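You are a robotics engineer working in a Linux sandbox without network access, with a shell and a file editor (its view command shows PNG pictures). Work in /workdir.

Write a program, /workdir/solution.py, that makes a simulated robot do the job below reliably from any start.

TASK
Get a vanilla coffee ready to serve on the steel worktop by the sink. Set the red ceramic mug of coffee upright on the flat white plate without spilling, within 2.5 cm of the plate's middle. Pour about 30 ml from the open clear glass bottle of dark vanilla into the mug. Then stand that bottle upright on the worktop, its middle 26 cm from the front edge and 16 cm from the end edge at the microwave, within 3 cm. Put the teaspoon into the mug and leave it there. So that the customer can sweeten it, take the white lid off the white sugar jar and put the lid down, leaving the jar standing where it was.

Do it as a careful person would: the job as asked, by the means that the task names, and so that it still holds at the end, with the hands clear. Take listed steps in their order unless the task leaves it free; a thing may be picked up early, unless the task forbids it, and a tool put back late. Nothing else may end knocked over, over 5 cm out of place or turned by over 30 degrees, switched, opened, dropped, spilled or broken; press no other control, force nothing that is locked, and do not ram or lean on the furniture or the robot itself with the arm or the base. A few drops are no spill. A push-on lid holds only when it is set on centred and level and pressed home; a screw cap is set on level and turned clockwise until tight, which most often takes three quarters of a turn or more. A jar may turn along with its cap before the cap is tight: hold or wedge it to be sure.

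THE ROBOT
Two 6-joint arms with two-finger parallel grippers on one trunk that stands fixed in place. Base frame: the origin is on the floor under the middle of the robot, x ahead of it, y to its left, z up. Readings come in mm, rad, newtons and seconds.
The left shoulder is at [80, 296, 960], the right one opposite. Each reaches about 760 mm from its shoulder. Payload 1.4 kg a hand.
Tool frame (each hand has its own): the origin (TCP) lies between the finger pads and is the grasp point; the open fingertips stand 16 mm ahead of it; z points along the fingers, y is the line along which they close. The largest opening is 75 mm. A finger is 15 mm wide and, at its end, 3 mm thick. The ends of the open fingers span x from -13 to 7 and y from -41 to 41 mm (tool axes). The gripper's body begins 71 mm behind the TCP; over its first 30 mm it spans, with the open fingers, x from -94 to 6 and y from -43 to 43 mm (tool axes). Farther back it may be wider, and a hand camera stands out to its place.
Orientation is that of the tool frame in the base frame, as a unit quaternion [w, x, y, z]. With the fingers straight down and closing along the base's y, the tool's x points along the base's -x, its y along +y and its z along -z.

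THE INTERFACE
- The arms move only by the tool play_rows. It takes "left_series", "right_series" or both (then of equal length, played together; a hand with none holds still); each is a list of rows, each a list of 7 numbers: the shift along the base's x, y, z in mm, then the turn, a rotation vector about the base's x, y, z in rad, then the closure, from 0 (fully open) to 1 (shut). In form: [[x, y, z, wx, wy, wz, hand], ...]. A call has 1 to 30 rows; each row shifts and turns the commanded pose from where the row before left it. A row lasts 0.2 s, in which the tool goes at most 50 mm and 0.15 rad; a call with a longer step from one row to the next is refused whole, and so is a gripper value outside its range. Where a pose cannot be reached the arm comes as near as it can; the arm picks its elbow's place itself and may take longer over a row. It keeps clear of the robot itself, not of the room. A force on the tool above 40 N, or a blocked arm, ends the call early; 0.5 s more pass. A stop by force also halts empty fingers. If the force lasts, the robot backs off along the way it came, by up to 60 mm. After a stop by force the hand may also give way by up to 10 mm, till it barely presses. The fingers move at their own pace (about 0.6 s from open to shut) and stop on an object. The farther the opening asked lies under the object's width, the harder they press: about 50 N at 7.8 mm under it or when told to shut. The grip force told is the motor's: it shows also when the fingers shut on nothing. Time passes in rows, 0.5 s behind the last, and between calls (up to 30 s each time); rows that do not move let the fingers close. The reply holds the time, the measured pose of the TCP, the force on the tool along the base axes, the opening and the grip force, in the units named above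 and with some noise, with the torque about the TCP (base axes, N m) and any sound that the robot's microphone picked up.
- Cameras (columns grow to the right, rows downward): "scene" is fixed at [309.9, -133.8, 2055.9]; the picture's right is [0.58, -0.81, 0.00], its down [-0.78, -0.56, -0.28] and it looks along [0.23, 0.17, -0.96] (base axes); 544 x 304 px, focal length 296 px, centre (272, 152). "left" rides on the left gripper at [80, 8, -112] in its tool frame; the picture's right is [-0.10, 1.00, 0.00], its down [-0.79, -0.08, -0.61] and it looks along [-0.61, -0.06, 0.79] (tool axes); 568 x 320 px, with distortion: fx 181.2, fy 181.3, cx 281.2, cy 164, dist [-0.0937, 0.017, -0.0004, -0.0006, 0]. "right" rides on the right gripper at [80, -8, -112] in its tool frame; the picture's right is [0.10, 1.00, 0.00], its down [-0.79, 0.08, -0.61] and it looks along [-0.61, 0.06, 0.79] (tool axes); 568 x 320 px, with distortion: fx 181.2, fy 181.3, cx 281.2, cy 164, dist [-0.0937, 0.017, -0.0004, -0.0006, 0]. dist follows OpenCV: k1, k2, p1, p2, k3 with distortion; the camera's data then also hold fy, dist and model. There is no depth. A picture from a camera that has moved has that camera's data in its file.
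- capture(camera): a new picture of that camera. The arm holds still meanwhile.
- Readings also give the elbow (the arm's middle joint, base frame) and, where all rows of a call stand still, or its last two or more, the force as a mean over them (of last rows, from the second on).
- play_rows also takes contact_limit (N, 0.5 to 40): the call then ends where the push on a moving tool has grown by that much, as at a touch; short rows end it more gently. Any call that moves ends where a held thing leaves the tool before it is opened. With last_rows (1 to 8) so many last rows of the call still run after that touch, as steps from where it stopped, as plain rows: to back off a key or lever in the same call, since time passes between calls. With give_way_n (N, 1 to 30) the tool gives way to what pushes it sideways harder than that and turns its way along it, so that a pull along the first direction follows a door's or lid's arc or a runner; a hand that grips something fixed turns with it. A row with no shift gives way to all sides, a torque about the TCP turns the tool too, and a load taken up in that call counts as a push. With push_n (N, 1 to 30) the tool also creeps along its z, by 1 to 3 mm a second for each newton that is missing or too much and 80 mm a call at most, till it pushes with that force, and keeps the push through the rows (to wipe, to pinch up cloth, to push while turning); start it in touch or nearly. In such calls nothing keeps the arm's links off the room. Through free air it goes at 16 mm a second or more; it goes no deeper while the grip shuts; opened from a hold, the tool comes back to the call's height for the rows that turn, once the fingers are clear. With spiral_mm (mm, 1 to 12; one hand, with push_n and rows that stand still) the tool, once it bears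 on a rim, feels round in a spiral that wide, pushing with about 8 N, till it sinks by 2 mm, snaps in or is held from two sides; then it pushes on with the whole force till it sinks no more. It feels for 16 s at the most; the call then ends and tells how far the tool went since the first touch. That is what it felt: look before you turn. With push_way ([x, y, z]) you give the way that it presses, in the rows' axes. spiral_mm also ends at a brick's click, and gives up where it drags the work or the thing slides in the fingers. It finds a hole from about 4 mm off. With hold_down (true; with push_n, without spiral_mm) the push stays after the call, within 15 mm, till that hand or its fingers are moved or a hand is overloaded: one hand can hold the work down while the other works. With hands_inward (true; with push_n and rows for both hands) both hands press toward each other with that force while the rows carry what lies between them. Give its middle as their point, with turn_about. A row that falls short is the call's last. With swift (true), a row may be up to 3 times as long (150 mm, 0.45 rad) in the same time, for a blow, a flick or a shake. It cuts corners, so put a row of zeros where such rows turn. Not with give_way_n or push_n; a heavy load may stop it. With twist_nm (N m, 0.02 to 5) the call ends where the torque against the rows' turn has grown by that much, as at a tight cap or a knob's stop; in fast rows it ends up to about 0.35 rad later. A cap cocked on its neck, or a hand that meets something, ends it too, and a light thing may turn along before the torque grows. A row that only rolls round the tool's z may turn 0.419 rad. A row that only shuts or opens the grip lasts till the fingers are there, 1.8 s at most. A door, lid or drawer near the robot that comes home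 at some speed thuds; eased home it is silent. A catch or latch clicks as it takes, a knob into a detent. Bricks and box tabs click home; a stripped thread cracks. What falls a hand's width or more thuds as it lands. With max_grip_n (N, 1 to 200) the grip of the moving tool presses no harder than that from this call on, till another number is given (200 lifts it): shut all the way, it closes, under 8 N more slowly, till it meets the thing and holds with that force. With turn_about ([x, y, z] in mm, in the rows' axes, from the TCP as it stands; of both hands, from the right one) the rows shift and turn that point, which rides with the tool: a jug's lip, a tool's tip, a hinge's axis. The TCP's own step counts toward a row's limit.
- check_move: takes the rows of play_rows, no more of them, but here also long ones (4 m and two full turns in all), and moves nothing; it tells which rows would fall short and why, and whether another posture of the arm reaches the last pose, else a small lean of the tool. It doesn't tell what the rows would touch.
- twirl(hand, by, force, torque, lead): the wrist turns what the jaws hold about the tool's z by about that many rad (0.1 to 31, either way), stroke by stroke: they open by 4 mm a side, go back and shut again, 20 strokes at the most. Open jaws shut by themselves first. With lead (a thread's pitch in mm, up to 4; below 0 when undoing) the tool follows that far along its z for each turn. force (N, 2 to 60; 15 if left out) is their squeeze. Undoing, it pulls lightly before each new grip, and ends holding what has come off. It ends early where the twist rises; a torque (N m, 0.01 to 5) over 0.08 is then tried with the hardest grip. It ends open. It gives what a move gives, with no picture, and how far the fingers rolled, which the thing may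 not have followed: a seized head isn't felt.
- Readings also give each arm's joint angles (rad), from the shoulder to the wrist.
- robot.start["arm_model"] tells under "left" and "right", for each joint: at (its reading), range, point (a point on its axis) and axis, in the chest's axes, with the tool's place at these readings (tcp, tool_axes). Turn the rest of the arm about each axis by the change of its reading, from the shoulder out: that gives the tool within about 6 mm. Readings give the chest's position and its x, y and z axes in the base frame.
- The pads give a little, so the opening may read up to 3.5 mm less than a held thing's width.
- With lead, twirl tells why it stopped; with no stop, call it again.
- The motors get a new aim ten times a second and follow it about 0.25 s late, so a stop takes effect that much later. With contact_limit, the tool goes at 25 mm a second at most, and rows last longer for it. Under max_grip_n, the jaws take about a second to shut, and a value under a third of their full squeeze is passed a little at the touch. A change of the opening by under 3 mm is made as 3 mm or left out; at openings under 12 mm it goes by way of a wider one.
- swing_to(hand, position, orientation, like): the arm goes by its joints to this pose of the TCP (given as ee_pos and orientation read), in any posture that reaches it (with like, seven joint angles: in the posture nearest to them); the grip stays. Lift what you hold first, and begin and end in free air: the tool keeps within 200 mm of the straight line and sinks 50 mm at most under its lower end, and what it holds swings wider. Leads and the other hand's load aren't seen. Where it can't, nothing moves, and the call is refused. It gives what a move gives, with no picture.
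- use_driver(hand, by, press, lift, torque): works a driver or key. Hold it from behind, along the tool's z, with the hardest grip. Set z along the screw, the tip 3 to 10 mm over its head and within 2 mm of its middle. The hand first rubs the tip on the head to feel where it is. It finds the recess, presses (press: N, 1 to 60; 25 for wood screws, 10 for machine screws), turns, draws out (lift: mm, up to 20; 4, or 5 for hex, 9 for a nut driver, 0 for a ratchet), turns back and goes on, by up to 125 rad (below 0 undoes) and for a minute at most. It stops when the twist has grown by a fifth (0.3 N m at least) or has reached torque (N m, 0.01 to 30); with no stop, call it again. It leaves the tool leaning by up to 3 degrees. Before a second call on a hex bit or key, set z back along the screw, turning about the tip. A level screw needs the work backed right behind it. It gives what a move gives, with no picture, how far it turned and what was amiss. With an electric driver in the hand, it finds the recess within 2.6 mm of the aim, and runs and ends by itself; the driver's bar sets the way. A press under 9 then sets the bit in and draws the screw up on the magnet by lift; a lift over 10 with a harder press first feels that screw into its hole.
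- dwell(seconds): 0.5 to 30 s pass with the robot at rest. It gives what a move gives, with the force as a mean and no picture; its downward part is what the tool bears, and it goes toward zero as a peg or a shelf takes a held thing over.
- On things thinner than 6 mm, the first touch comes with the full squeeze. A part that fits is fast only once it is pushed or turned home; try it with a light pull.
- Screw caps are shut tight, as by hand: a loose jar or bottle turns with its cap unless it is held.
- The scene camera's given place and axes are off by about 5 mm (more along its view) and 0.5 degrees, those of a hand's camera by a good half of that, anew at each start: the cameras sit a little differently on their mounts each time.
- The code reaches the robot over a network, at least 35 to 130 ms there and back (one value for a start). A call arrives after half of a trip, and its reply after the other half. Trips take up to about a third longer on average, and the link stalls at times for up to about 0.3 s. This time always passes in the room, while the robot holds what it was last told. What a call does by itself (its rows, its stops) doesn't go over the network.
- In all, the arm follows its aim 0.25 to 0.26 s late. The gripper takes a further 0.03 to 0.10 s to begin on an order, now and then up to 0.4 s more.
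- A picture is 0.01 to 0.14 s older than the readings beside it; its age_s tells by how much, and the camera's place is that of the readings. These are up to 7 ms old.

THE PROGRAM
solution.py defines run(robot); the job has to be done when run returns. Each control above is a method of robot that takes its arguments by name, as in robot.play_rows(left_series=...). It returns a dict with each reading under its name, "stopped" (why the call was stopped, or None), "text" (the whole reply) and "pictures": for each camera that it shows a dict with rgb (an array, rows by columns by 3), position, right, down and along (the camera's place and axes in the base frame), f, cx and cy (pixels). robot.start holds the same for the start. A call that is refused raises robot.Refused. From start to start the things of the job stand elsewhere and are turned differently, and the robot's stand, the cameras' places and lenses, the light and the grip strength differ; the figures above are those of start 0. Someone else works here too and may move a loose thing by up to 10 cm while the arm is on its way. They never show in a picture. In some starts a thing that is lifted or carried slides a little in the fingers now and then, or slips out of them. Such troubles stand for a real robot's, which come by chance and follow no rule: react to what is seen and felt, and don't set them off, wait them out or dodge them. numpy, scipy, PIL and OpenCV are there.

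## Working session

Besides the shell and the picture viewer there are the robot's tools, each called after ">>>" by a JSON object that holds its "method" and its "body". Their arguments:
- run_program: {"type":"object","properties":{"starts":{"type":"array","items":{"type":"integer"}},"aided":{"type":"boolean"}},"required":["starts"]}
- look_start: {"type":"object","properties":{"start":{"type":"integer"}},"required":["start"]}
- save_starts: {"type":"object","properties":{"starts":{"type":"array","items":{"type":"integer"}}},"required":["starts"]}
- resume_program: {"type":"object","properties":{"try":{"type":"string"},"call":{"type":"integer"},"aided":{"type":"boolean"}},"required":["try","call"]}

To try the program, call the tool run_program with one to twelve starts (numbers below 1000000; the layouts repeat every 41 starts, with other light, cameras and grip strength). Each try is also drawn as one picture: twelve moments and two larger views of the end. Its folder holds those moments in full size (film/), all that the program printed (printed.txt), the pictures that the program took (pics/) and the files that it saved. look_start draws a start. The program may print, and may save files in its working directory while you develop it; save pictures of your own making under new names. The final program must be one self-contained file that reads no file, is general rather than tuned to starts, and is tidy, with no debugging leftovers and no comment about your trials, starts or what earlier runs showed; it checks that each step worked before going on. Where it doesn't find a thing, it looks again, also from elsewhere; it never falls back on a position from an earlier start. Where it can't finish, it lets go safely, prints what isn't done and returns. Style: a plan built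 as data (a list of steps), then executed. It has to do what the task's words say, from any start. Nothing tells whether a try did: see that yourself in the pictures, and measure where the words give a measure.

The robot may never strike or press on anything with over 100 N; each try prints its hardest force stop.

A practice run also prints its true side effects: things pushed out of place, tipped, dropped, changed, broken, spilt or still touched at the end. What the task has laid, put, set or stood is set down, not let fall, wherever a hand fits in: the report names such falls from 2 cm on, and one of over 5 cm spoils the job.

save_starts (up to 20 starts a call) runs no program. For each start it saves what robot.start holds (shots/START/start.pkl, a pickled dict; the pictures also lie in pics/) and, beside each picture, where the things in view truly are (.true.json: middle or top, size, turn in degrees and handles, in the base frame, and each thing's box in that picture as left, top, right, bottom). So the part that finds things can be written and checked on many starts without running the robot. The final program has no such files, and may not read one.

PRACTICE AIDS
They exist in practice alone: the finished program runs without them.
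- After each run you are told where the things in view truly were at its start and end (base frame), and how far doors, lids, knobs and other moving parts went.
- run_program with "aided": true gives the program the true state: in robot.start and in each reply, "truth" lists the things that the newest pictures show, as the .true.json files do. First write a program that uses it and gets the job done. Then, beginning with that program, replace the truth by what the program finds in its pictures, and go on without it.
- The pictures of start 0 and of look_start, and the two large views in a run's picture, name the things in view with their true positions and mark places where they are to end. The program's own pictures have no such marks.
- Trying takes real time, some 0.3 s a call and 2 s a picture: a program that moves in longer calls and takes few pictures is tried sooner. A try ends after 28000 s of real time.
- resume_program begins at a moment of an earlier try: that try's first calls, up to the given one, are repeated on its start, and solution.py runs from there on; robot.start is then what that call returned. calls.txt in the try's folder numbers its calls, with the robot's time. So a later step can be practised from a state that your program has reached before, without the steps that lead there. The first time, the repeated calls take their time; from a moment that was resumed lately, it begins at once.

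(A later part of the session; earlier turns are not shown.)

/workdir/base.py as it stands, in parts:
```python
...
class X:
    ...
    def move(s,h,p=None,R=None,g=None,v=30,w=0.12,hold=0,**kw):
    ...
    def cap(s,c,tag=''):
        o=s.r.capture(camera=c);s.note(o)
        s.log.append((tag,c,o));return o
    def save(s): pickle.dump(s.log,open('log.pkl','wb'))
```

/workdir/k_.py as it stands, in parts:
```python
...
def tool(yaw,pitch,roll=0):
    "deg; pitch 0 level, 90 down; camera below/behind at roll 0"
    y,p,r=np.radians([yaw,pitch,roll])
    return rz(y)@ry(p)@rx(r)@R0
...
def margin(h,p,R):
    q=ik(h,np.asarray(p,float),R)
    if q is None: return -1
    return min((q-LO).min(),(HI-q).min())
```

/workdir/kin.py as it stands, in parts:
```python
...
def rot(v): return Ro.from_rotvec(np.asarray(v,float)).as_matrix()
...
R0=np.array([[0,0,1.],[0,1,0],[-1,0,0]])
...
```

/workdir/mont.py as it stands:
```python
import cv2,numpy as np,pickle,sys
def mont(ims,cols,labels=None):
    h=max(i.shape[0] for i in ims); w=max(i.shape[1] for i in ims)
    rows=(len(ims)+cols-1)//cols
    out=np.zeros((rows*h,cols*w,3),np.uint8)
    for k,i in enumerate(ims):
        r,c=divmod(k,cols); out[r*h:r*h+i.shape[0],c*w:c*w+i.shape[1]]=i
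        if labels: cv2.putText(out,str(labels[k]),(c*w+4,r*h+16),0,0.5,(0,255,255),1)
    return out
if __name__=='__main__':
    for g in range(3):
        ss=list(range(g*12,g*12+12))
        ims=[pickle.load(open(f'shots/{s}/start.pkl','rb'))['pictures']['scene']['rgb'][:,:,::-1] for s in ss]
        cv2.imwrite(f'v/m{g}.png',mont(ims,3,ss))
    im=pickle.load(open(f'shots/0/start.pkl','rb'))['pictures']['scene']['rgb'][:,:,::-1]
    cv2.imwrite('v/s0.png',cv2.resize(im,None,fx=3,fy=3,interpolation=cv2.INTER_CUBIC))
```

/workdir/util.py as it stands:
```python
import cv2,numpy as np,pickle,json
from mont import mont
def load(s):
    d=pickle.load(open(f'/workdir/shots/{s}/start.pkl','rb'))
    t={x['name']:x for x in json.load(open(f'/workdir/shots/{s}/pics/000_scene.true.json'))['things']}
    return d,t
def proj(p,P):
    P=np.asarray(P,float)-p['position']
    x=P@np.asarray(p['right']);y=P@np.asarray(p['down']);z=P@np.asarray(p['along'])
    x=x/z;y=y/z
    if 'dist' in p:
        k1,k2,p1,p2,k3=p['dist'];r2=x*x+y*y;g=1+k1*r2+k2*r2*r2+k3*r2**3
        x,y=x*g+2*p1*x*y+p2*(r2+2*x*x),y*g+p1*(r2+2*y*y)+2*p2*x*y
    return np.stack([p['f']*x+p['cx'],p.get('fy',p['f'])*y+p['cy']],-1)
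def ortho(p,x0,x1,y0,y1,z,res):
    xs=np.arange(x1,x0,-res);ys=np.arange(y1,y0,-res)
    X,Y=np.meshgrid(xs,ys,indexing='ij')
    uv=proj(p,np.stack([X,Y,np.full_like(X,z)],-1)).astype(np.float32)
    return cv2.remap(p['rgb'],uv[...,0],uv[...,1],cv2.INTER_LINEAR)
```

View /workdir/v/a.png

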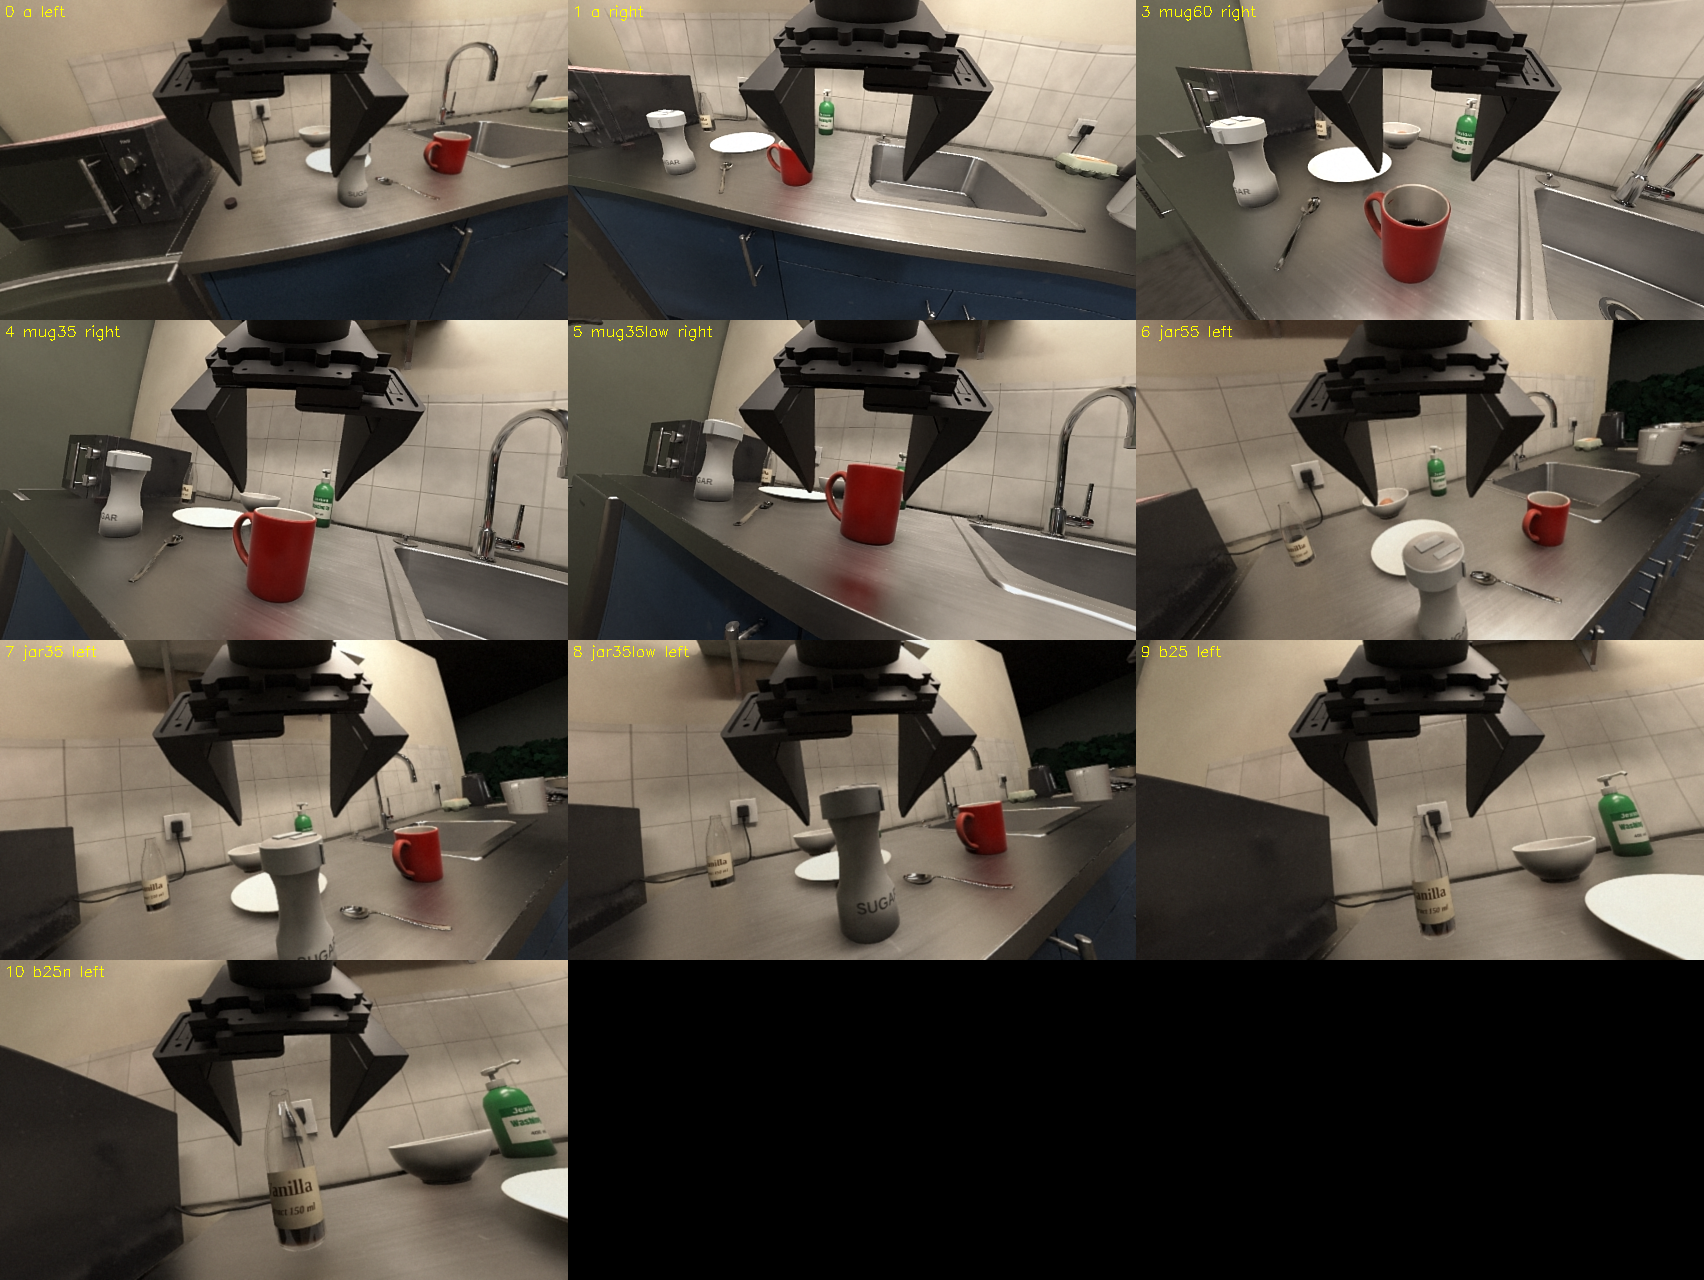

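```bash
cd /workdir; cat > crop.py <<'E'
import sys,pickle,cv2,numpy as np
from mont import mont
L=pickle.load(open(sys.argv[1]+'/log.pkl','rb'))
sc=float(sys.argv[3]);cols=int(sys.argv[4])
ims=[];lab=[]
for i,x,y,w,h in eval(sys.argv[2]):
    tag,c,o=L[i]
    im=o['pictures'][c]['rgb'][:,:,::-1]
    if c!='scene': im=im[::-1,::-1]
    im=im[max(0,y):y+h,max(0,x):x+w]
    im=(255*(im/255.)**0.75).astype(np.uint8)
    ims.append(cv2.resize(im,None,fx=sc,fy=sc,interpolation=cv2.INTER_CUBIC));lab.append(f'{i} {tag}')
cv2.imwrite('v/a.png',mont(ims,cols,lab))
E
python3 crop.py runs/005_start0 "[(3,215,160,110,140),(4,220,165,110,140),(6,235,180,110,140),(7,235,170,110,140),(8,235,135,110,170),(10,240,120,110,175),(3,50,100,110,140),(3,110,170,110,140)]" 3.5 4; head -c 1500 runs/005_start0/printed.txt
```

```text
[{'name': 'mug', 'centre': [494.0, -123.0, 957.0], 'size': [116.0, 78.0, 95.0], 'yaw': 90.0, 'tilt': 0, 'foot_top_z': [910.0, 1005.0], 'handles': [[494.0, -69.0, 965.0]]}, {'name': 'side plate', 'centre': [637.0, 115.0, 920.0], 'size': [200.0, 197.0, 20.0], 'yaw': -99.0, 'tilt': 0, 'foot_top_z': [910.0, 930.0]}, {'name': 'vanilla bottle', 'centre': [742.0, 365.0, 987.0], 'size': [50.0, 50.0, 154.0], 'yaw': -108.0, 'tilt': 0, 'foot_top_z': [910.0, 1064.0]}, {'name': 'left back counter worktop', 'top': [662.0, 123.0, 910.0], 'size': [747.0, 596.0], 'yaw': -90.0}, {'name': 'teaspoon', 'centre': [444.0, 26.0, 917.0], 'size': [140.0, 29.0, 14.0], 'yaw': 35.0, 'tilt': 0, 'foot_top_z': [910.0, 924.0], 'handles': [[428.0, 15.0, 917.0]]}, {'name': 'sugar jar', 'centre': [445.0, 156.0, 978.0], 'size': [64.0, 64.0, 135.0], 'yaw': -84.0, 'tilt': 0, 'foot_top_z': [910.0, 1045.0]}, {'name': 'white sugar lid', 'centre': [445.0, 156.0, 1044.0], 'size': [67.0, 67.0, 31.0], 'yaw': -84.0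, 'tilt': 0, 'foot_top_z': [1029.0, 1060.0]}, {'name': 'brown vanilla cap', 'centre': [500.0, 430.0, 918.0], 'size': [29.0, 29.0, 16.0], 'yaw': 90.0, 'tilt': 0, 'foot_top_z': [910.0, 926.0]}, {'name': 'back counter cupboard door', 'centre': [401.0, 178.0, 515.0], 'handles': [[354.0, -76.0, 756.0]], 'moves': 'turns', 'axis': [0.0, 0.0, -1.0], 'pivot': [392.0, 478.0, 514.0], 'now': 0.0, 'shut_open': [0.0, 94.0]}]
l t2.2 to [ 250.  300. 1100.] err [ 3.  -0.3 -2.1] [-0.2  0.2 -0.1] F [0.0, 1.0, -2.4] op 75.0 0.1 
ti
```

View /workdir/v/a.png

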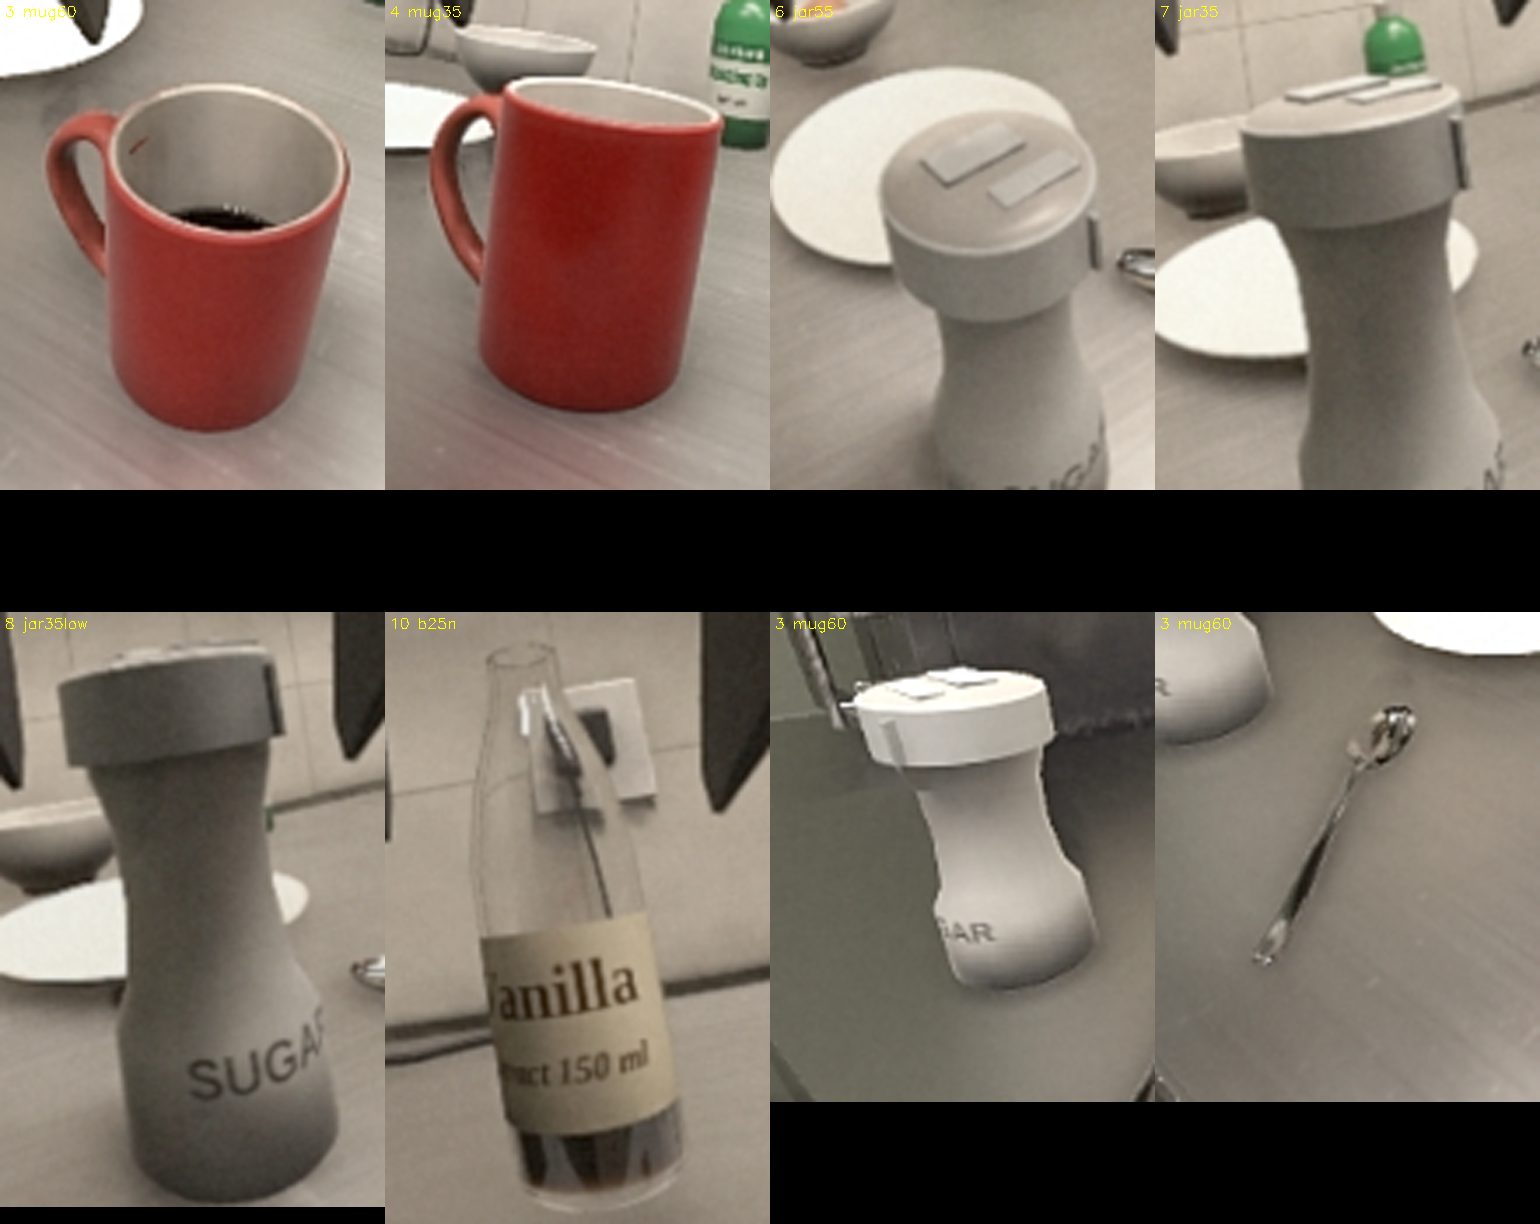

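```bash
cd /workdir; cat > ov.py <<'E'
import sys,pickle,cv2,numpy as np
from util import *
def circ(c,r,z,n=48):
    a=np.linspace(0,2*np.pi,n);return np.stack([c[0]+r*np.cos(a),c[1]+r*np.sin(a),np.full(n,z)],-1)
def draw(im,p,P,sc,col=(0,255,0)):
    if ((np.asarray(P)-p['position'])@p['along']).min()<10: return
    uv=proj(p,P)
    cv2.polylines(im,[np.round(((uv+0.5)*sc-0.5)*8).astype(np.int32)],False,col,1,cv2.LINE_AA,3)
def overlay(p,T,sc=2):
    im=cv2.resize(p['rgb'][:,:,::-1],None,fx=sc,fy=sc,interpolation=cv2.INTER_CUBIC)
    for n,t in T.items():
        if 'centre' not in t: continue
        c=np.array(t['centre'])
        if n=='mug':
            y=np.radians(t['yaw']);c=c-19*np.array([np.cos(y),np.sin(y),0]);L=[(39,c[2]-47),(39,c[2]+48)]
        elif n=='side plate': L=[(99,930)]
        elif n=='vanilla bottle': L=[(25,910),(25,1000),(11,1064)]
        elif n=='sugar jar': L=[(32,910)]
        elif n=='white sugar lid': L=[(33,c[2]-15),(33,c[2]+11)]
        elif n=='brown vanilla cap': L=[(14.5,926)]
        elif n=='teaspoon':
            y=np.radians(t['yaw']);d=np.array([np.cos(y),np.sin(y),0]);draw(im,p,[c-70*d,c+70*d],sc);continue
        else: continue
        for r,z in L: draw(im,p,circ(c,r,z),sc)
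    return im
if __name__=='__main__':
    L=pickle.load(open(sys.argv[1]+'/log.pkl','rb'));T={}
    for _,_,o in L:
        for t in o.get('truth',[]): T.setdefault(t['name'],t)
    ims=[]
    for i in eval(sys.argv[2]):
        tag,c,o=L[i]
        for t in o.get('truth',[]): T[t['name']]=t
        im=overlay(o['pictures'][c],T,1.5);ims.append(im if c=='scene' else im[::-1,::-1])
    cv2.imwrite('v/a.png',mont(ims,2))
E
python3 ov.py runs/005_start0 "[3,6,8,10]"; python3 -c "
import pickle
L=pickle.load(open('runs/005_start0/log.pkl','rb'));print(L[3][2]['truth'][:2],L[3][2]['taken'])"; cat runs/005_start0/pics/007_right.json
```

```text
[{'name': 'mug', 'centre': [494.0, -123.0, 957.0], 'size': [116.0, 78.0, 95.0], 'yaw': 90.0, 'tilt': 0, 'foot_top_z': [910.0, 1005.0], 'handles': [[494.0, -69.0, 965.0]]}, {'name': 'side plate', 'centre': [637.0, 115.0, 920.0], 'size': [200.0, 197.0, 20.0], 'yaw': -99.0, 'tilt': 0, 'foot_top_z': [910.0, 930.0]}] 
{"position": [340.9, -209.3, 1133.7], "right": [-0.4137, 0.909, -0.0522], "down": [0.3165, 0.1973, 0.9278], "along": [0.8536, 0.3672, -0.3694], "f": 181.2, "cx": 281.2, "cy": 164.0, "fy": 181.3, "dist": [-0.0937, 0.017, -0.0004, -0.0006, 0], "model": "radial", "age_s": 0.036}
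```

View /workdir/v/a.png

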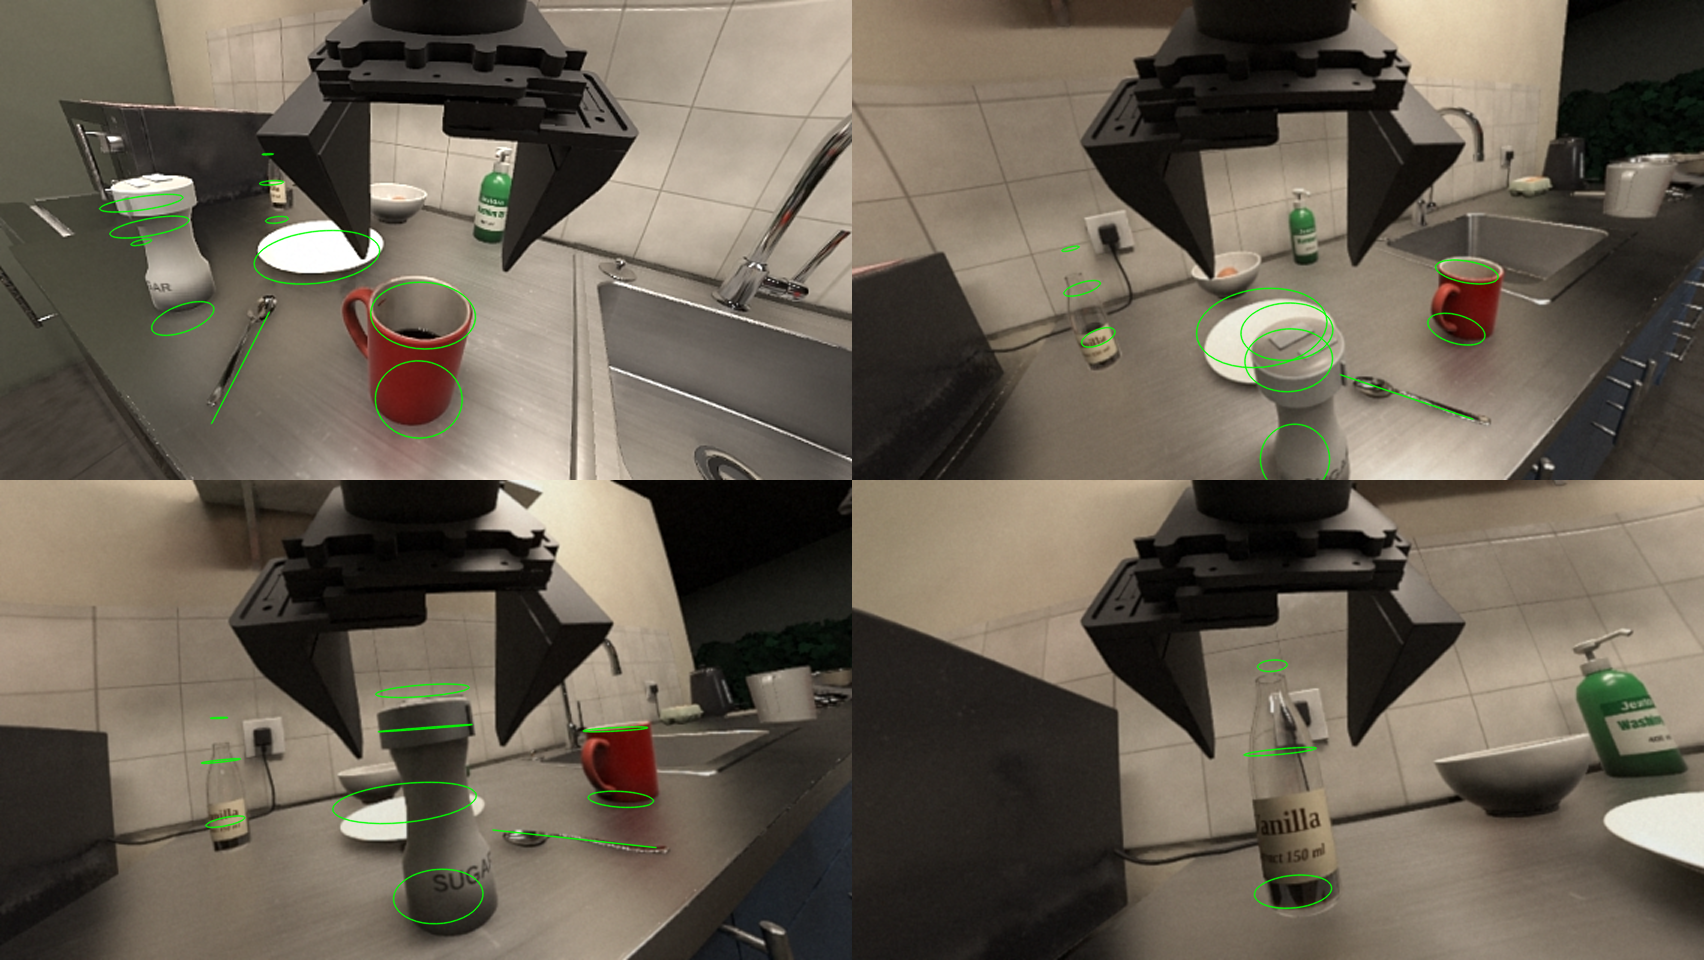

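```bash
cd /workdir; cat > e2.py <<'E'
def run(robot):
    x=X(robot);T=x.truth
    rng=np.random.default_rng(1)
    for h,s in(('left',1),('right',-1)):
        x.move(h,[230,300*s,1130],tool(0,45))
    x.cap('scene','s')
    for h,s in(('left',1),('right',-1)):
        k=0
        while k<22:
            p=np.array([rng.uniform(300,680),s*rng.uniform(-50,300),rng.uniform(1130,1220)])
            az=np.degrees(np.arctan2(p[1]-300*s,p[0]-60))
            R=tool(az+rng.uniform(-35,35),rng.uniform(20,58),rng.uniform(-50,50)*(k%2))
            if margin(h,p,R)<0.1: continue
            x.move(h,p,R,hold=2);o=x.cap(h,'c');o['state']=dict(x.last);k+=1
        x.move(h,[230,300*s,1130],tool(0,45))
    x.save()
E
cat k_.py base.py e2.py > solution.py
```

```text
(no output)
```

>>> {"method": "run_program", "body": {"starts": [0,31], "aided": true}}

```text
start 0: the program ran to its end; ended at 126 s after 93 calls; force stops 0; side effects: none; picture: runs/006_start0/film.png
truly, at the start (base frame, mm): mug middle [494.0, -123.0, 957.0], turned 90.0 degrees; side plate middle [637.0, 115.0, 920.0], turned -99.0 degrees; vanilla bottle middle [742.0, 365.0, 987.0], turned -108.0 degrees; left back counter worktop top [662.0, 123.0, 910.0], turned -90.0 degrees; teaspoon middle [444.0, 26.0, 917.0], turned 35.0 degrees; sugar jar middle [445.0, 156.0, 978.0], turned -84.0 degrees; white sugar lid middle [445.0, 156.0, 1044.0], turned -84.0 degrees; brown vanilla cap middle [500.0, 430.0, 918.0], turned 90.0 degrees; back counter cupboard door middle [401.0, 178.0, 515.0], turned to 0.0 degrees (shut 0.0, open 94.0)
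truly, at the end (base frame, mm): mug middle [494.0, -123.0, 957.0], turned 90.0 degrees; side plate middle [637.0, 115.0, 920.0], turned -99.0 degrees; vanilla bottle middle [742.0, 365.0, 987.0], turned -108.0 degrees; left back counter worktop top [662.0, 123.0, 910.0], turned -90.0 degrees; teaspoon middle [444.0, 26.0, 917.0], turned 35.0 degrees; sugar jar middle [445.0, 156.0, 978.0], turned -84.0 degrees; white sugar lid middle [445.0, 156.0, 1044.0], turned -84.0 degrees; brown vanilla cap middle [500.0, 430.0, 918.0], turned 90.0 degrees
truly, parts that move: back counter cupboard door turns from 0 (shut) to 94 (open) degrees: 0 at the start, 0 to 0 on the way, 0 at the end; microwave power dial turns from 0 (shut) to 180 (open) degrees: 180 at the start, 180 to 180 on the way, 180 at the end; microwave timer dial turns from 0 (shut) to 300 (open) degrees: 0 at the start, 0 to 0 on the way, 0 at the end; washing-up liquid pump slides from 0 (shut) to 14 (open) mm: -0 at the start, -0 to -0 on the way, -0 at the end; tap spout turns from 0 (shut) to 60 (open) degrees: 0 at the start, 0 to 0 on the way, 0 at the end
rr [-1.5 -2.4 -2.5] [-0.   0.2 -0.6] F [1.0, -2.1, 2.8] op 75.0 0.0 
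l t64.5 to [ 230.  300. 1130.] err [ 0.9  0.7 -3.1] [-0.4 -0.1  0.3] F [0.3, -0.9, -2.8] op 75.0 0.1 
r t67.3 to [ 463. -190. 1144.] err [-3.6 -2.1 -4.7] [ 0.   0.7 -0.1] F [-2.4, -0.9, -2.5] op 75.0 0.0 
r t70.9 to [ 382.  -95. 1172.] err [-0.9 -1.5 -1.3] [-0.1 -0.1 -0.4] F [-2.5, -0.1, -3.1] op 75.0 0.0 
r t73.4 to [ 350.  -85. 1161.] err [-0.3 -0.4  0.1] [ 0.  -0.4  0. ] F [-1.2, 0.0, -1.3] op 75.0 0.0 
r t77.8 to [ 555. -193. 1145.] err [-2.5  0.1  1.9] [ 0.1 -0.5  0.5] F [-4.4, -1.7, -3.5] op 75.0 0.1 
r t81.1 to [ 545. -281. 1161.] err [-1.4 -0.5  0.5] [ 0.1 -0.4  0. ] F [-4.7, 0.9, -3.8] op 75.0 0.0 
r t83.5 to [ 405. -143. 1180.] err [ 2.3  0.8 -4.6] [0.  0.2 0.5] F [0.8, 0.1, -3.3] op 75.0 0.0 
r t85.8 to [ 439.   30. 1188.] err [-3.1 -3.8 -2.2] [-0.1  0.4  0.6] F [-2.4, -4.5, -4.0] op 75.0 0.1 
r t88.2 to [ 403. -152. 1202.] err [ 1.3 -0.6  0.8] [-0.4 -0.7  0.1] F [2.7, 2.5, 2.7] op 75.0 0.1 
r t91.1 to [ 375.  -35. 1174.] err [-0.4 -3.2  0.2] [ 0.6 -0.4 -0.3] F [-2.2, -3.0, -4.1] op 75.0 0.1 
r t93.6 to [ 381. -223. 1155.] err [ 3.2 -3.5  1. ] [ 0.1  0.  -0.2] F [1.4, 0.0, 1.5] op 75.0 0.1 
r t95.6 to [ 366. -120. 1164.] err [-2.1 -2.3 -2.6] [-0.1  0.3  0.3] F [-2.7, -1.3, -5.8] op 75.0 0.1 
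r t97.2 to [ 361. -105. 1170.] err [-0.  -0.9 -1.4] [-0.3  0.5  0.1] F [1.7, 1.5, 3.0] op 75.0 0.1 
r t98.8 to [ 377.  -74. 1179.] err [ 0.3 -1.2 -0.9] [0.2 0.7 0.1] F [1.5, 0.2, 1.3] op 75.0 0.1 
r t101.3 to [ 375. -117. 1165.] err [1.4 0.7 2.7] [ 0.5 -0.2  0. ] F [1.4, 2.4, 2.3] op 75.0 0.1 
r t103.5 to [ 481. -174. 1165.] err [-1.8 -2.2  1.4] [-0.2 -0.9  0.2] F [-2.0, 0.7, -1.4] op 75.0 0.0 
r t105.4 to [ 559. -104. 1167.] err [-2.9 -1.9  4.1] [ 0.1 -0.6  0.4] F [-5.0, -1.3, -5.7] op 75.0 0.0 
r t107.7 to [ 399.  -87. 1178.] err [2.7 0.8 1.3] [ 0.6 -0.4  0.3] F [1.8, 1.8, 3.4] op 75.0 0.1 
r t110.7 to [ 340.  -88. 1142.] err [ 2.5 -1.1  0.4] [ 0.4 -0.1 -0.5] F [1.8, 1.2, 1.2] op 75.0 0.0 
r t113.5 to [ 363. -270. 1144.] err [-0.3 -2.9 -1.2] [-0.2  0.1  0.1] F [2.2, 0.8, 1.7] op 75.0 0.0 
r t115.7 to [ 510. -274. 1130.] err [-1.3 -2.8  3.1] [ 0.2 -0.4  0.4] F [-4.3, -2.0, -3.9] op 75.0 0.1 
r t119.2 to [ 308.   -8. 1158.] err [ 0.  -1.9 -1.8] [-0.2  0.6 -0. ] F [1.1, 3.0, 2.4] op 75.0 0.0 
r t122.8 to [ 601. -186. 1168.] err [-1.8 -0.1  4.5] [ 0.2 -0.6  0.7] F [-6.7, -2.1, -5.7] op 75.0 0.0 
r t126.0 to [ 230. -300. 1130.] err [3.2 0.1 0.2] [ 0.1 -0.3  0.1] F [0.7, 2.8, 1.5] op 75.0 0.2

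start 31: the program ran to its end; ended at 132 s after 93 calls; force stops 0; side effects: none; picture: runs/006_start31/film.png
truly, at the start (base frame, mm): mug middle [627.0, -67.0, 957.0], turned 90.0 degrees; side plate middle [619.0, 160.0, 920.0], turned 90.0 degrees; vanilla bottle middle [752.0, 462.0, 987.0], turned 177.0 degrees; left back counter worktop top [662.0, 223.0, 910.0], turned -90.0 degrees; teaspoon middle [431.0, 52.0, 917.0], turned 22.0 degrees; sugar jar middle [433.0, 228.0, 978.0], turned -39.0 degrees; white sugar lid middle [433.0, 228.0, 1044.0], turned -39.0 degrees; brown vanilla cap middle [500.0, 530.0, 918.0], turned 90.0 degrees; back counter cupboard door middle [401.0, 278.0, 515.0], turned to 0.0 degrees (shut 0.0, open 94.0); plug middle [896.0, -260.0, 926.0], turned -90.0 degrees; left back counter sink cupboard door middle [401.0, -238.0, 443.0], turned to 0.0 degrees (shut 0.0, open 94.0)
truly, at the end (base frame, mm): mug middle [627.0, -67.0, 957.0], turned 90.0 degrees; side plate middle [619.0, 160.0, 920.0], turned 90.0 degrees; vanilla bottle middle [752.0, 462.0, 987.0], turned 177.0 degrees; left back counter worktop top [662.0, 223.0, 910.0], turned -90.0 degrees; teaspoon middle [431.0, 52.0, 917.0], turned 22.0 degrees; sugar jar middle [433.0, 228.0, 978.0], turned -39.0 degrees; white sugar lid middle [433.0, 228.0, 1044.0], turned -39.0 degrees; brown vanilla cap middle [500.0, 530.0, 918.0], turned 90.0 degrees
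truly, parts that move: back counter cupboard door turns from 0 (shut) to 94 (open) degrees: 0 at the start, 0 to 0 on the way, 0 at the end; left back counter sink cupboard door turns from 0 (shut) to 94 (open) degrees: 0 at the start, 0 to 0 on the way, 0 at the end; washing-up liquid pump slides from 0 (shut) to 14 (open) mm: -0 at the start, -0 to -0 on the way, -0 at the end; tap spout turns from 0 (shut) to 60 (open) degrees: 0 at the start, 0 to 0 on the way, 0 at the end
4 -3.9 -2.7] [ 0.3  0.2 -0.5] F [0.5, -2.2, 2.9] op 75.0 0.0 
l t67.9 to [ 230.  300. 1130.] err [ 1.2 -2.3 -5.3] [-0.1 -0.2  0.5] F [0.4, -1.6, -0.4] op 75.0 0.0 
r t70.7 to [ 463. -190. 1144.] err [-2.2 -3.3 -5.3] [0.1 0.7 0. ] F [-2.7, 0.2, -1.7] op 75.0 0.1 
r t74.5 to [ 382.  -95. 1172.] err [ 1.2 -2.3 -2. ] [ 0.1 -0.2 -0.8] F [-1.9, -1.7, -3.8] op 75.0 0.1 
r t77.0 to [ 350.  -85. 1161.] err [ 1.4 -1.1 -1.1] [-0.2 -0.8  0. ] F [-2.8, 0.2, -3.5] op 75.0 0.0 
r t81.6 to [ 555. -193. 1145.] err [-0.5 -0.1  0.2] [-0.1 -0.3  0.3] F [-4.8, -2.9, -2.0] op 75.0 0.1 
r t85.0 to [ 545. -281. 1161.] err [-0.3  1.5 -0.2] [ 0.3 -0.3 -0.2] F [-1.4, 1.0, -0.3] op 75.0 0.1 
r t87.5 to [ 405. -143. 1180.] err [ 2.  -0.7 -4.8] [-0.2  0.3  0. ] F [0.1, -1.3, -2.6] op 75.0 0.0 
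r t89.9 to [ 439.   30. 1188.] err [ 0.3 -2.1  1.7] [0.1 0.3 0.5] F [-1.8, -4.9, -3.6] op 75.0 0.0 
r t92.5 to [ 403. -152. 1202.] err [3.7 1.6 1.2] [-0.4 -0.7 -0.1] F [1.5, 1.6, 1.9] op 75.0 0.2 
r t95.5 to [ 375.  -35. 1174.] err [ 0.5 -3.1  0.2] [ 0.3 -0.4 -0.8] F [-4.0, -4.4, -6.5] op 75.0 0.1 
r t98.1 to [ 381. -223. 1155.] err [ 1.3  0.4 -2.3] [ 0.1  0.1 -0.1] F [0.0, 1.4, -2.0] op 75.0 0.0 
r t100.0 to [ 366. -120. 1164.] err [-0.1 -2.4 -3.6] [ 0.   0.3 -0.1] F [-1.2, -2.3, -2.2] op 75.0 0.1 
r t101.8 to [ 361. -105. 1170.] err [ 1.6 -0.4 -1.9] [-0.3  0.1  0.2] F [2.3, 2.4, 3.0] op 75.0 0.2 
r t103.5 to [ 377.  -74. 1179.] err [ 2.7 -1.  -1.7] [ 0.1  0.6 -0.2] F [2.0, 1.2, 3.0] op 75.0 0.0 
r t106.1 to [ 375. -117. 1165.] err [2.9 0.9 2.2] [ 0.5 -0.2 -0.2] F [0.8, 2.4, 1.8] op 75.0 0.0 
r t108.6 to [ 481. -174. 1165.] err [ 0.3 -0.9  2.1] [-0.1 -0.6  0. ] F [-5.4, 1.1, -4.9] op 75.0 0.1 
r t110.5 to [ 559. -104. 1167.] err [-0.  -3.9  4.7] [ 0.5 -0.6 -0. ] F [-4.9, -1.6, -5.0] op 75.0 0.0 
r t112.9 to [ 399.  -87. 1178.] err [ 3.  -1.7 -0.3] [ 0.2 -0.1  0.1] F [2.7, 1.4, 2.2] op 75.0 0.1 
r t116.0 to [ 340.  -88. 1142.] err [ 1.9 -2.6 -1.8] [ 0.1  0.1 -0.6] F [-0.6, -0.3, -0.1] op 75.0 0.0 
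r t118.8 to [ 363. -270. 1144.] err [ 0.3 -1.8 -1. ] [-0.5 -0.  -0.1] F [0.9, 0.1, 3.6] op 75.0 0.2 
r t121.2 to [ 510. -274. 1130.] err [-0.2 -2.9  3.2] [ 0.3 -0.5  0.1] F [-5.1, -2.5, -3.5] op 75.0 0.0 
r t124.7 to [ 308.   -8. 1158.] err [ 3.  -4.  -3.4] [-0.2  0.4 -0.7] F [2.3, 0.7, 2.2] op 75.0 0.1 
r t128.4 to [ 601. -186. 1168.] err [-1.9  2.6  3.8] [ 0.3 -0.5  0.8] F [-5.7, -3.8, -4.8] op 75.0 0.1 
r t131.8 to [ 230. -300. 1130.] err [3.8 0.2 2.7] [-0.1 -0.3 -0.4] F [0.4, 1.7, 3.1] op 75.0 0.1
```

```bash
cd /workdir; cat > vp.py <<'E'
import cv2,numpy as np,pickle,sys
from kin import *
from util import proj,mont
def camR(p):
    M=np.stack([p['right'],p['down'],p['along']],1);u,_,v=np.linalg.svd(M);return u@v
def distort(p,x,y):
    k1,k2,p1,p2,k3=p['dist'];r2=x*x+y*y;g=1+k1*r2+k2*r2*r2+k3*r2**3
    return (p['f']*(x*g+2*p1*x*y+p2*(r2+2*x*x))+p['cx'],p['fy']*(y*g+p1*(r2+2*y*y)+2*p2*x*y)+p['cy'])
F=200;W,H=760,440
def flat(p):
    x,y=np.meshgrid((np.arange(W)-W/2)/F,(np.arange(H)-H/2)/F)
    u,v=distort(p,x,y);h,w=p['rgb'].shape[:2]
    g=p['rgb'].astype(np.float32).mean(2)
    g=cv2.remap(g,u.astype(np.float32),v.astype(np.float32),cv2.INTER_CUBIC,borderMode=cv2.BORDER_REPLICATE)
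    return g,(u>2)&(u<w-3)&(v>2)&(v<h-3)
def segs(p):
    g,ok=flat(p)
    l=np.log(np.maximum(cv2.GaussianBlur(g,(0,0),0.6),0)+25)
    d=l-cv2.GaussianBlur(l,(0,0),6)
    im=np.clip(128+200*np.tanh(d*4)*0.63,0,255).astype(np.uint8)
    S=cv2.createLineSegmentDetector(cv2.LSD_REFINE_STD,scale=0.8).detect(im)[0].reshape(-1,2,2).astype(float)
    L=np.linalg.norm(S[:,0]-S[:,1],axis=1);m=S.mean(1).round().astype(int)
    keep=(L>12)&ok[m[:,1].clip(0,H-1),m[:,0].clip(0,W-1)]
    return S[keep],im
def vp(p,R0=None,ret=False):
    S,im=segs(p)
    r=np.concatenate([(S-[W/2,H/2])/F,np.ones(S.shape[:2]+(1,))],-1)
    n=np.cross(r[:,0],r[:,1]);n/=np.linalg.norm(n,axis=1)[:,None]
    L=np.linalg.norm(S[:,0]-S[:,1],axis=1)
    R=camR(p) if R0 is None else R0
    mid=r.mean(1);mid/=np.linalg.norm(mid,axis=1)[:,None]
    w0=np.minimum(L,120)**2
    for sig in (6,4,3,2,1.5,1,.7,.5,.5,.4,.4,.4):
        N=n@R.T;sn=np.sqrt(np.maximum(1-(mid@R.T)**2,0.05));E=N/sn;k=np.abs(E).argmin(1);i=np.arange(len(k));e=E[i,k]
        s=np.hypot(np.radians(sig),0.25/L)
        w=w0/(1+(e/s)**2)**2
        J=np.cross(N,np.eye(3)[k])/sn[i,k][:,None]
        A=J.T@(J*w[:,None])
        R=rot(-np.linalg.solve(A+1e-3*np.eye(3),J.T@(w*e)))@R
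    if ret: return R,S,k,w/w0,im,A
    return R
if __name__=='__main__':
    np.set_printoptions(precision=2,suppress=True,linewidth=200)
    L=pickle.load(open(sys.argv[1]+'/log.pkl','rb'));ims=[]
    for i,(tag,c,o) in enumerate(L):
        if c=='scene': continue
        p=o['pictures'][c];R,S,k,w,im,A=vp(p,ret=True)
        print(i,c,np.degrees(Ro.from_matrix(R@camR(p).T).as_rotvec()),np.sqrt(np.linalg.eigvalsh(A)).round(0),end=' | ' if i%2 else '\n')
        if i in(1,4,25,28):
            im=cv2.cvtColor(im,cv2.COLOR_GRAY2BGR)
            for s_,k_,w_ in zip(S,k,w):
                cv2.line(im,tuple(s_[0].astype(int)),tuple(s_[1].astype(int)),[(0,0,255),(0,255,0),(255,0,0)][k_] if w_>0.3 else (0,255,255),1)
            ims.append(im[::-1,::-1])
    cv2.imwrite('v/a.png',mont(ims,2))
E
time python3 vp.py runs/006_start0
```

```text
1 left [ 3.75 -0.88 -0.39] [143. 268. 398.] | 2 left [ 3.66 -2.99  0.5 ] [208. 241. 397.]
3 left [ 1.98 -3.48 -0.34] [257. 371. 618.] | 4 left [ 2.06 -4.4  -1.14] [257. 298. 390.]
5 left [ 3.36 -2.11  0.53] [200. 230. 409.] | 6 left [ 3.22 -2.05  0.37] [198. 238. 429.]
7 left [ 3.08 -3.36 -1.02] [217. 257. 390.] | 8 left [ 3.91 -2.65  0.  ] [192. 241. 450.]
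9 left [ 1.3  -4.6   0.28] [177. 198. 332.] | 10 left [ 3.53 -3.05  0.54] [236. 279. 503.]
11 left [ 3.67 -1.97 -0.36] [138. 208. 392.] | 12 left [ 2.4  -2.9  -0.67] [131. 279. 355.]
13 left [ 3.54 -2.97  0.11] [167. 211. 424.] | 14 left [ 4.47 -2.36 -0.56] [171. 232. 365.]
15 left [ 2.81 -2.91 -1.47] [185. 254. 358.] | 16 left [ 3.48 -1.8   1.03] [172. 262. 441.]
17 left [ 3.73 -3.21  0.28] [191. 277. 366.] | 18 left [ 3.77 -2.02 -0.69] [163. 255. 347.]
19 left [ 1.5  -0.16  0.66] [173. 295. 543.] | 20 left [ 3.1  -3.31  0.11] [201. 253. 409.]
21 left [ 1.61 -2.03 -0.11] [120. 231. 347.] | 22 left [ 2.47 -4.19  0.22] [225. 258. 411.]
23 right [-3.76  0.13  0.16] [236. 271. 486.] | 24 right [-2.85 -2.57  0.69] [250. 298. 402.]
25 right [-2.54 -2.71  1.17] [166. 250. 360.] | 26 right [-3.78  1.29  0.61] [228. 429. 500.]
27 right [-3.33 -0.27  0.38] [183. 232. 483.] | 28 right [-3.43 -1.    1.12] [238. 310. 441.]
29 right [-4.29 -0.76  0.39] [234. 277. 462.] | 30 right [-3.85 -0.22  0.86] [228. 348. 528.]
31 right [-3.3  -2.01  0.91] [126. 243. 390.] | 32 right [-3.11 -1.23  1.41] [159. 288. 407.]
33 right [-3.34 -1.54  1.16] [182. 350. 437.] | 34 right [-3.26 -1.86  1.15] [182. 378. 413.]
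35 right [-3.73 -1.68  0.22] [213. 240. 444.] | 36 right [-3.4  -1.74  0.71] [177. 296. 436.]
37 right [-2.68 -3.6   1.02] [134. 220. 469.] | 38 right [-3.39 -1.32  0.3 ] [128. 152. 416.]
39 right [-4.04 -0.61  0.74] [261. 341. 451.] | 40 right [-3.23 -1.81  1.37] [177. 340. 435.]
41 right [-3.32 -0.63  0.66] [252. 293. 448.] | 42 right [-3.01  1.17  1.63] [226. 296. 515.]
43 right [-3.09 -2.67  0.9 ] [195. 238. 356.] | 44 right [-3.74  1.3   0.97] [205. 265. 520.]
real	0m2.856s
user	0m2.783s
sys	0m0.359s
```

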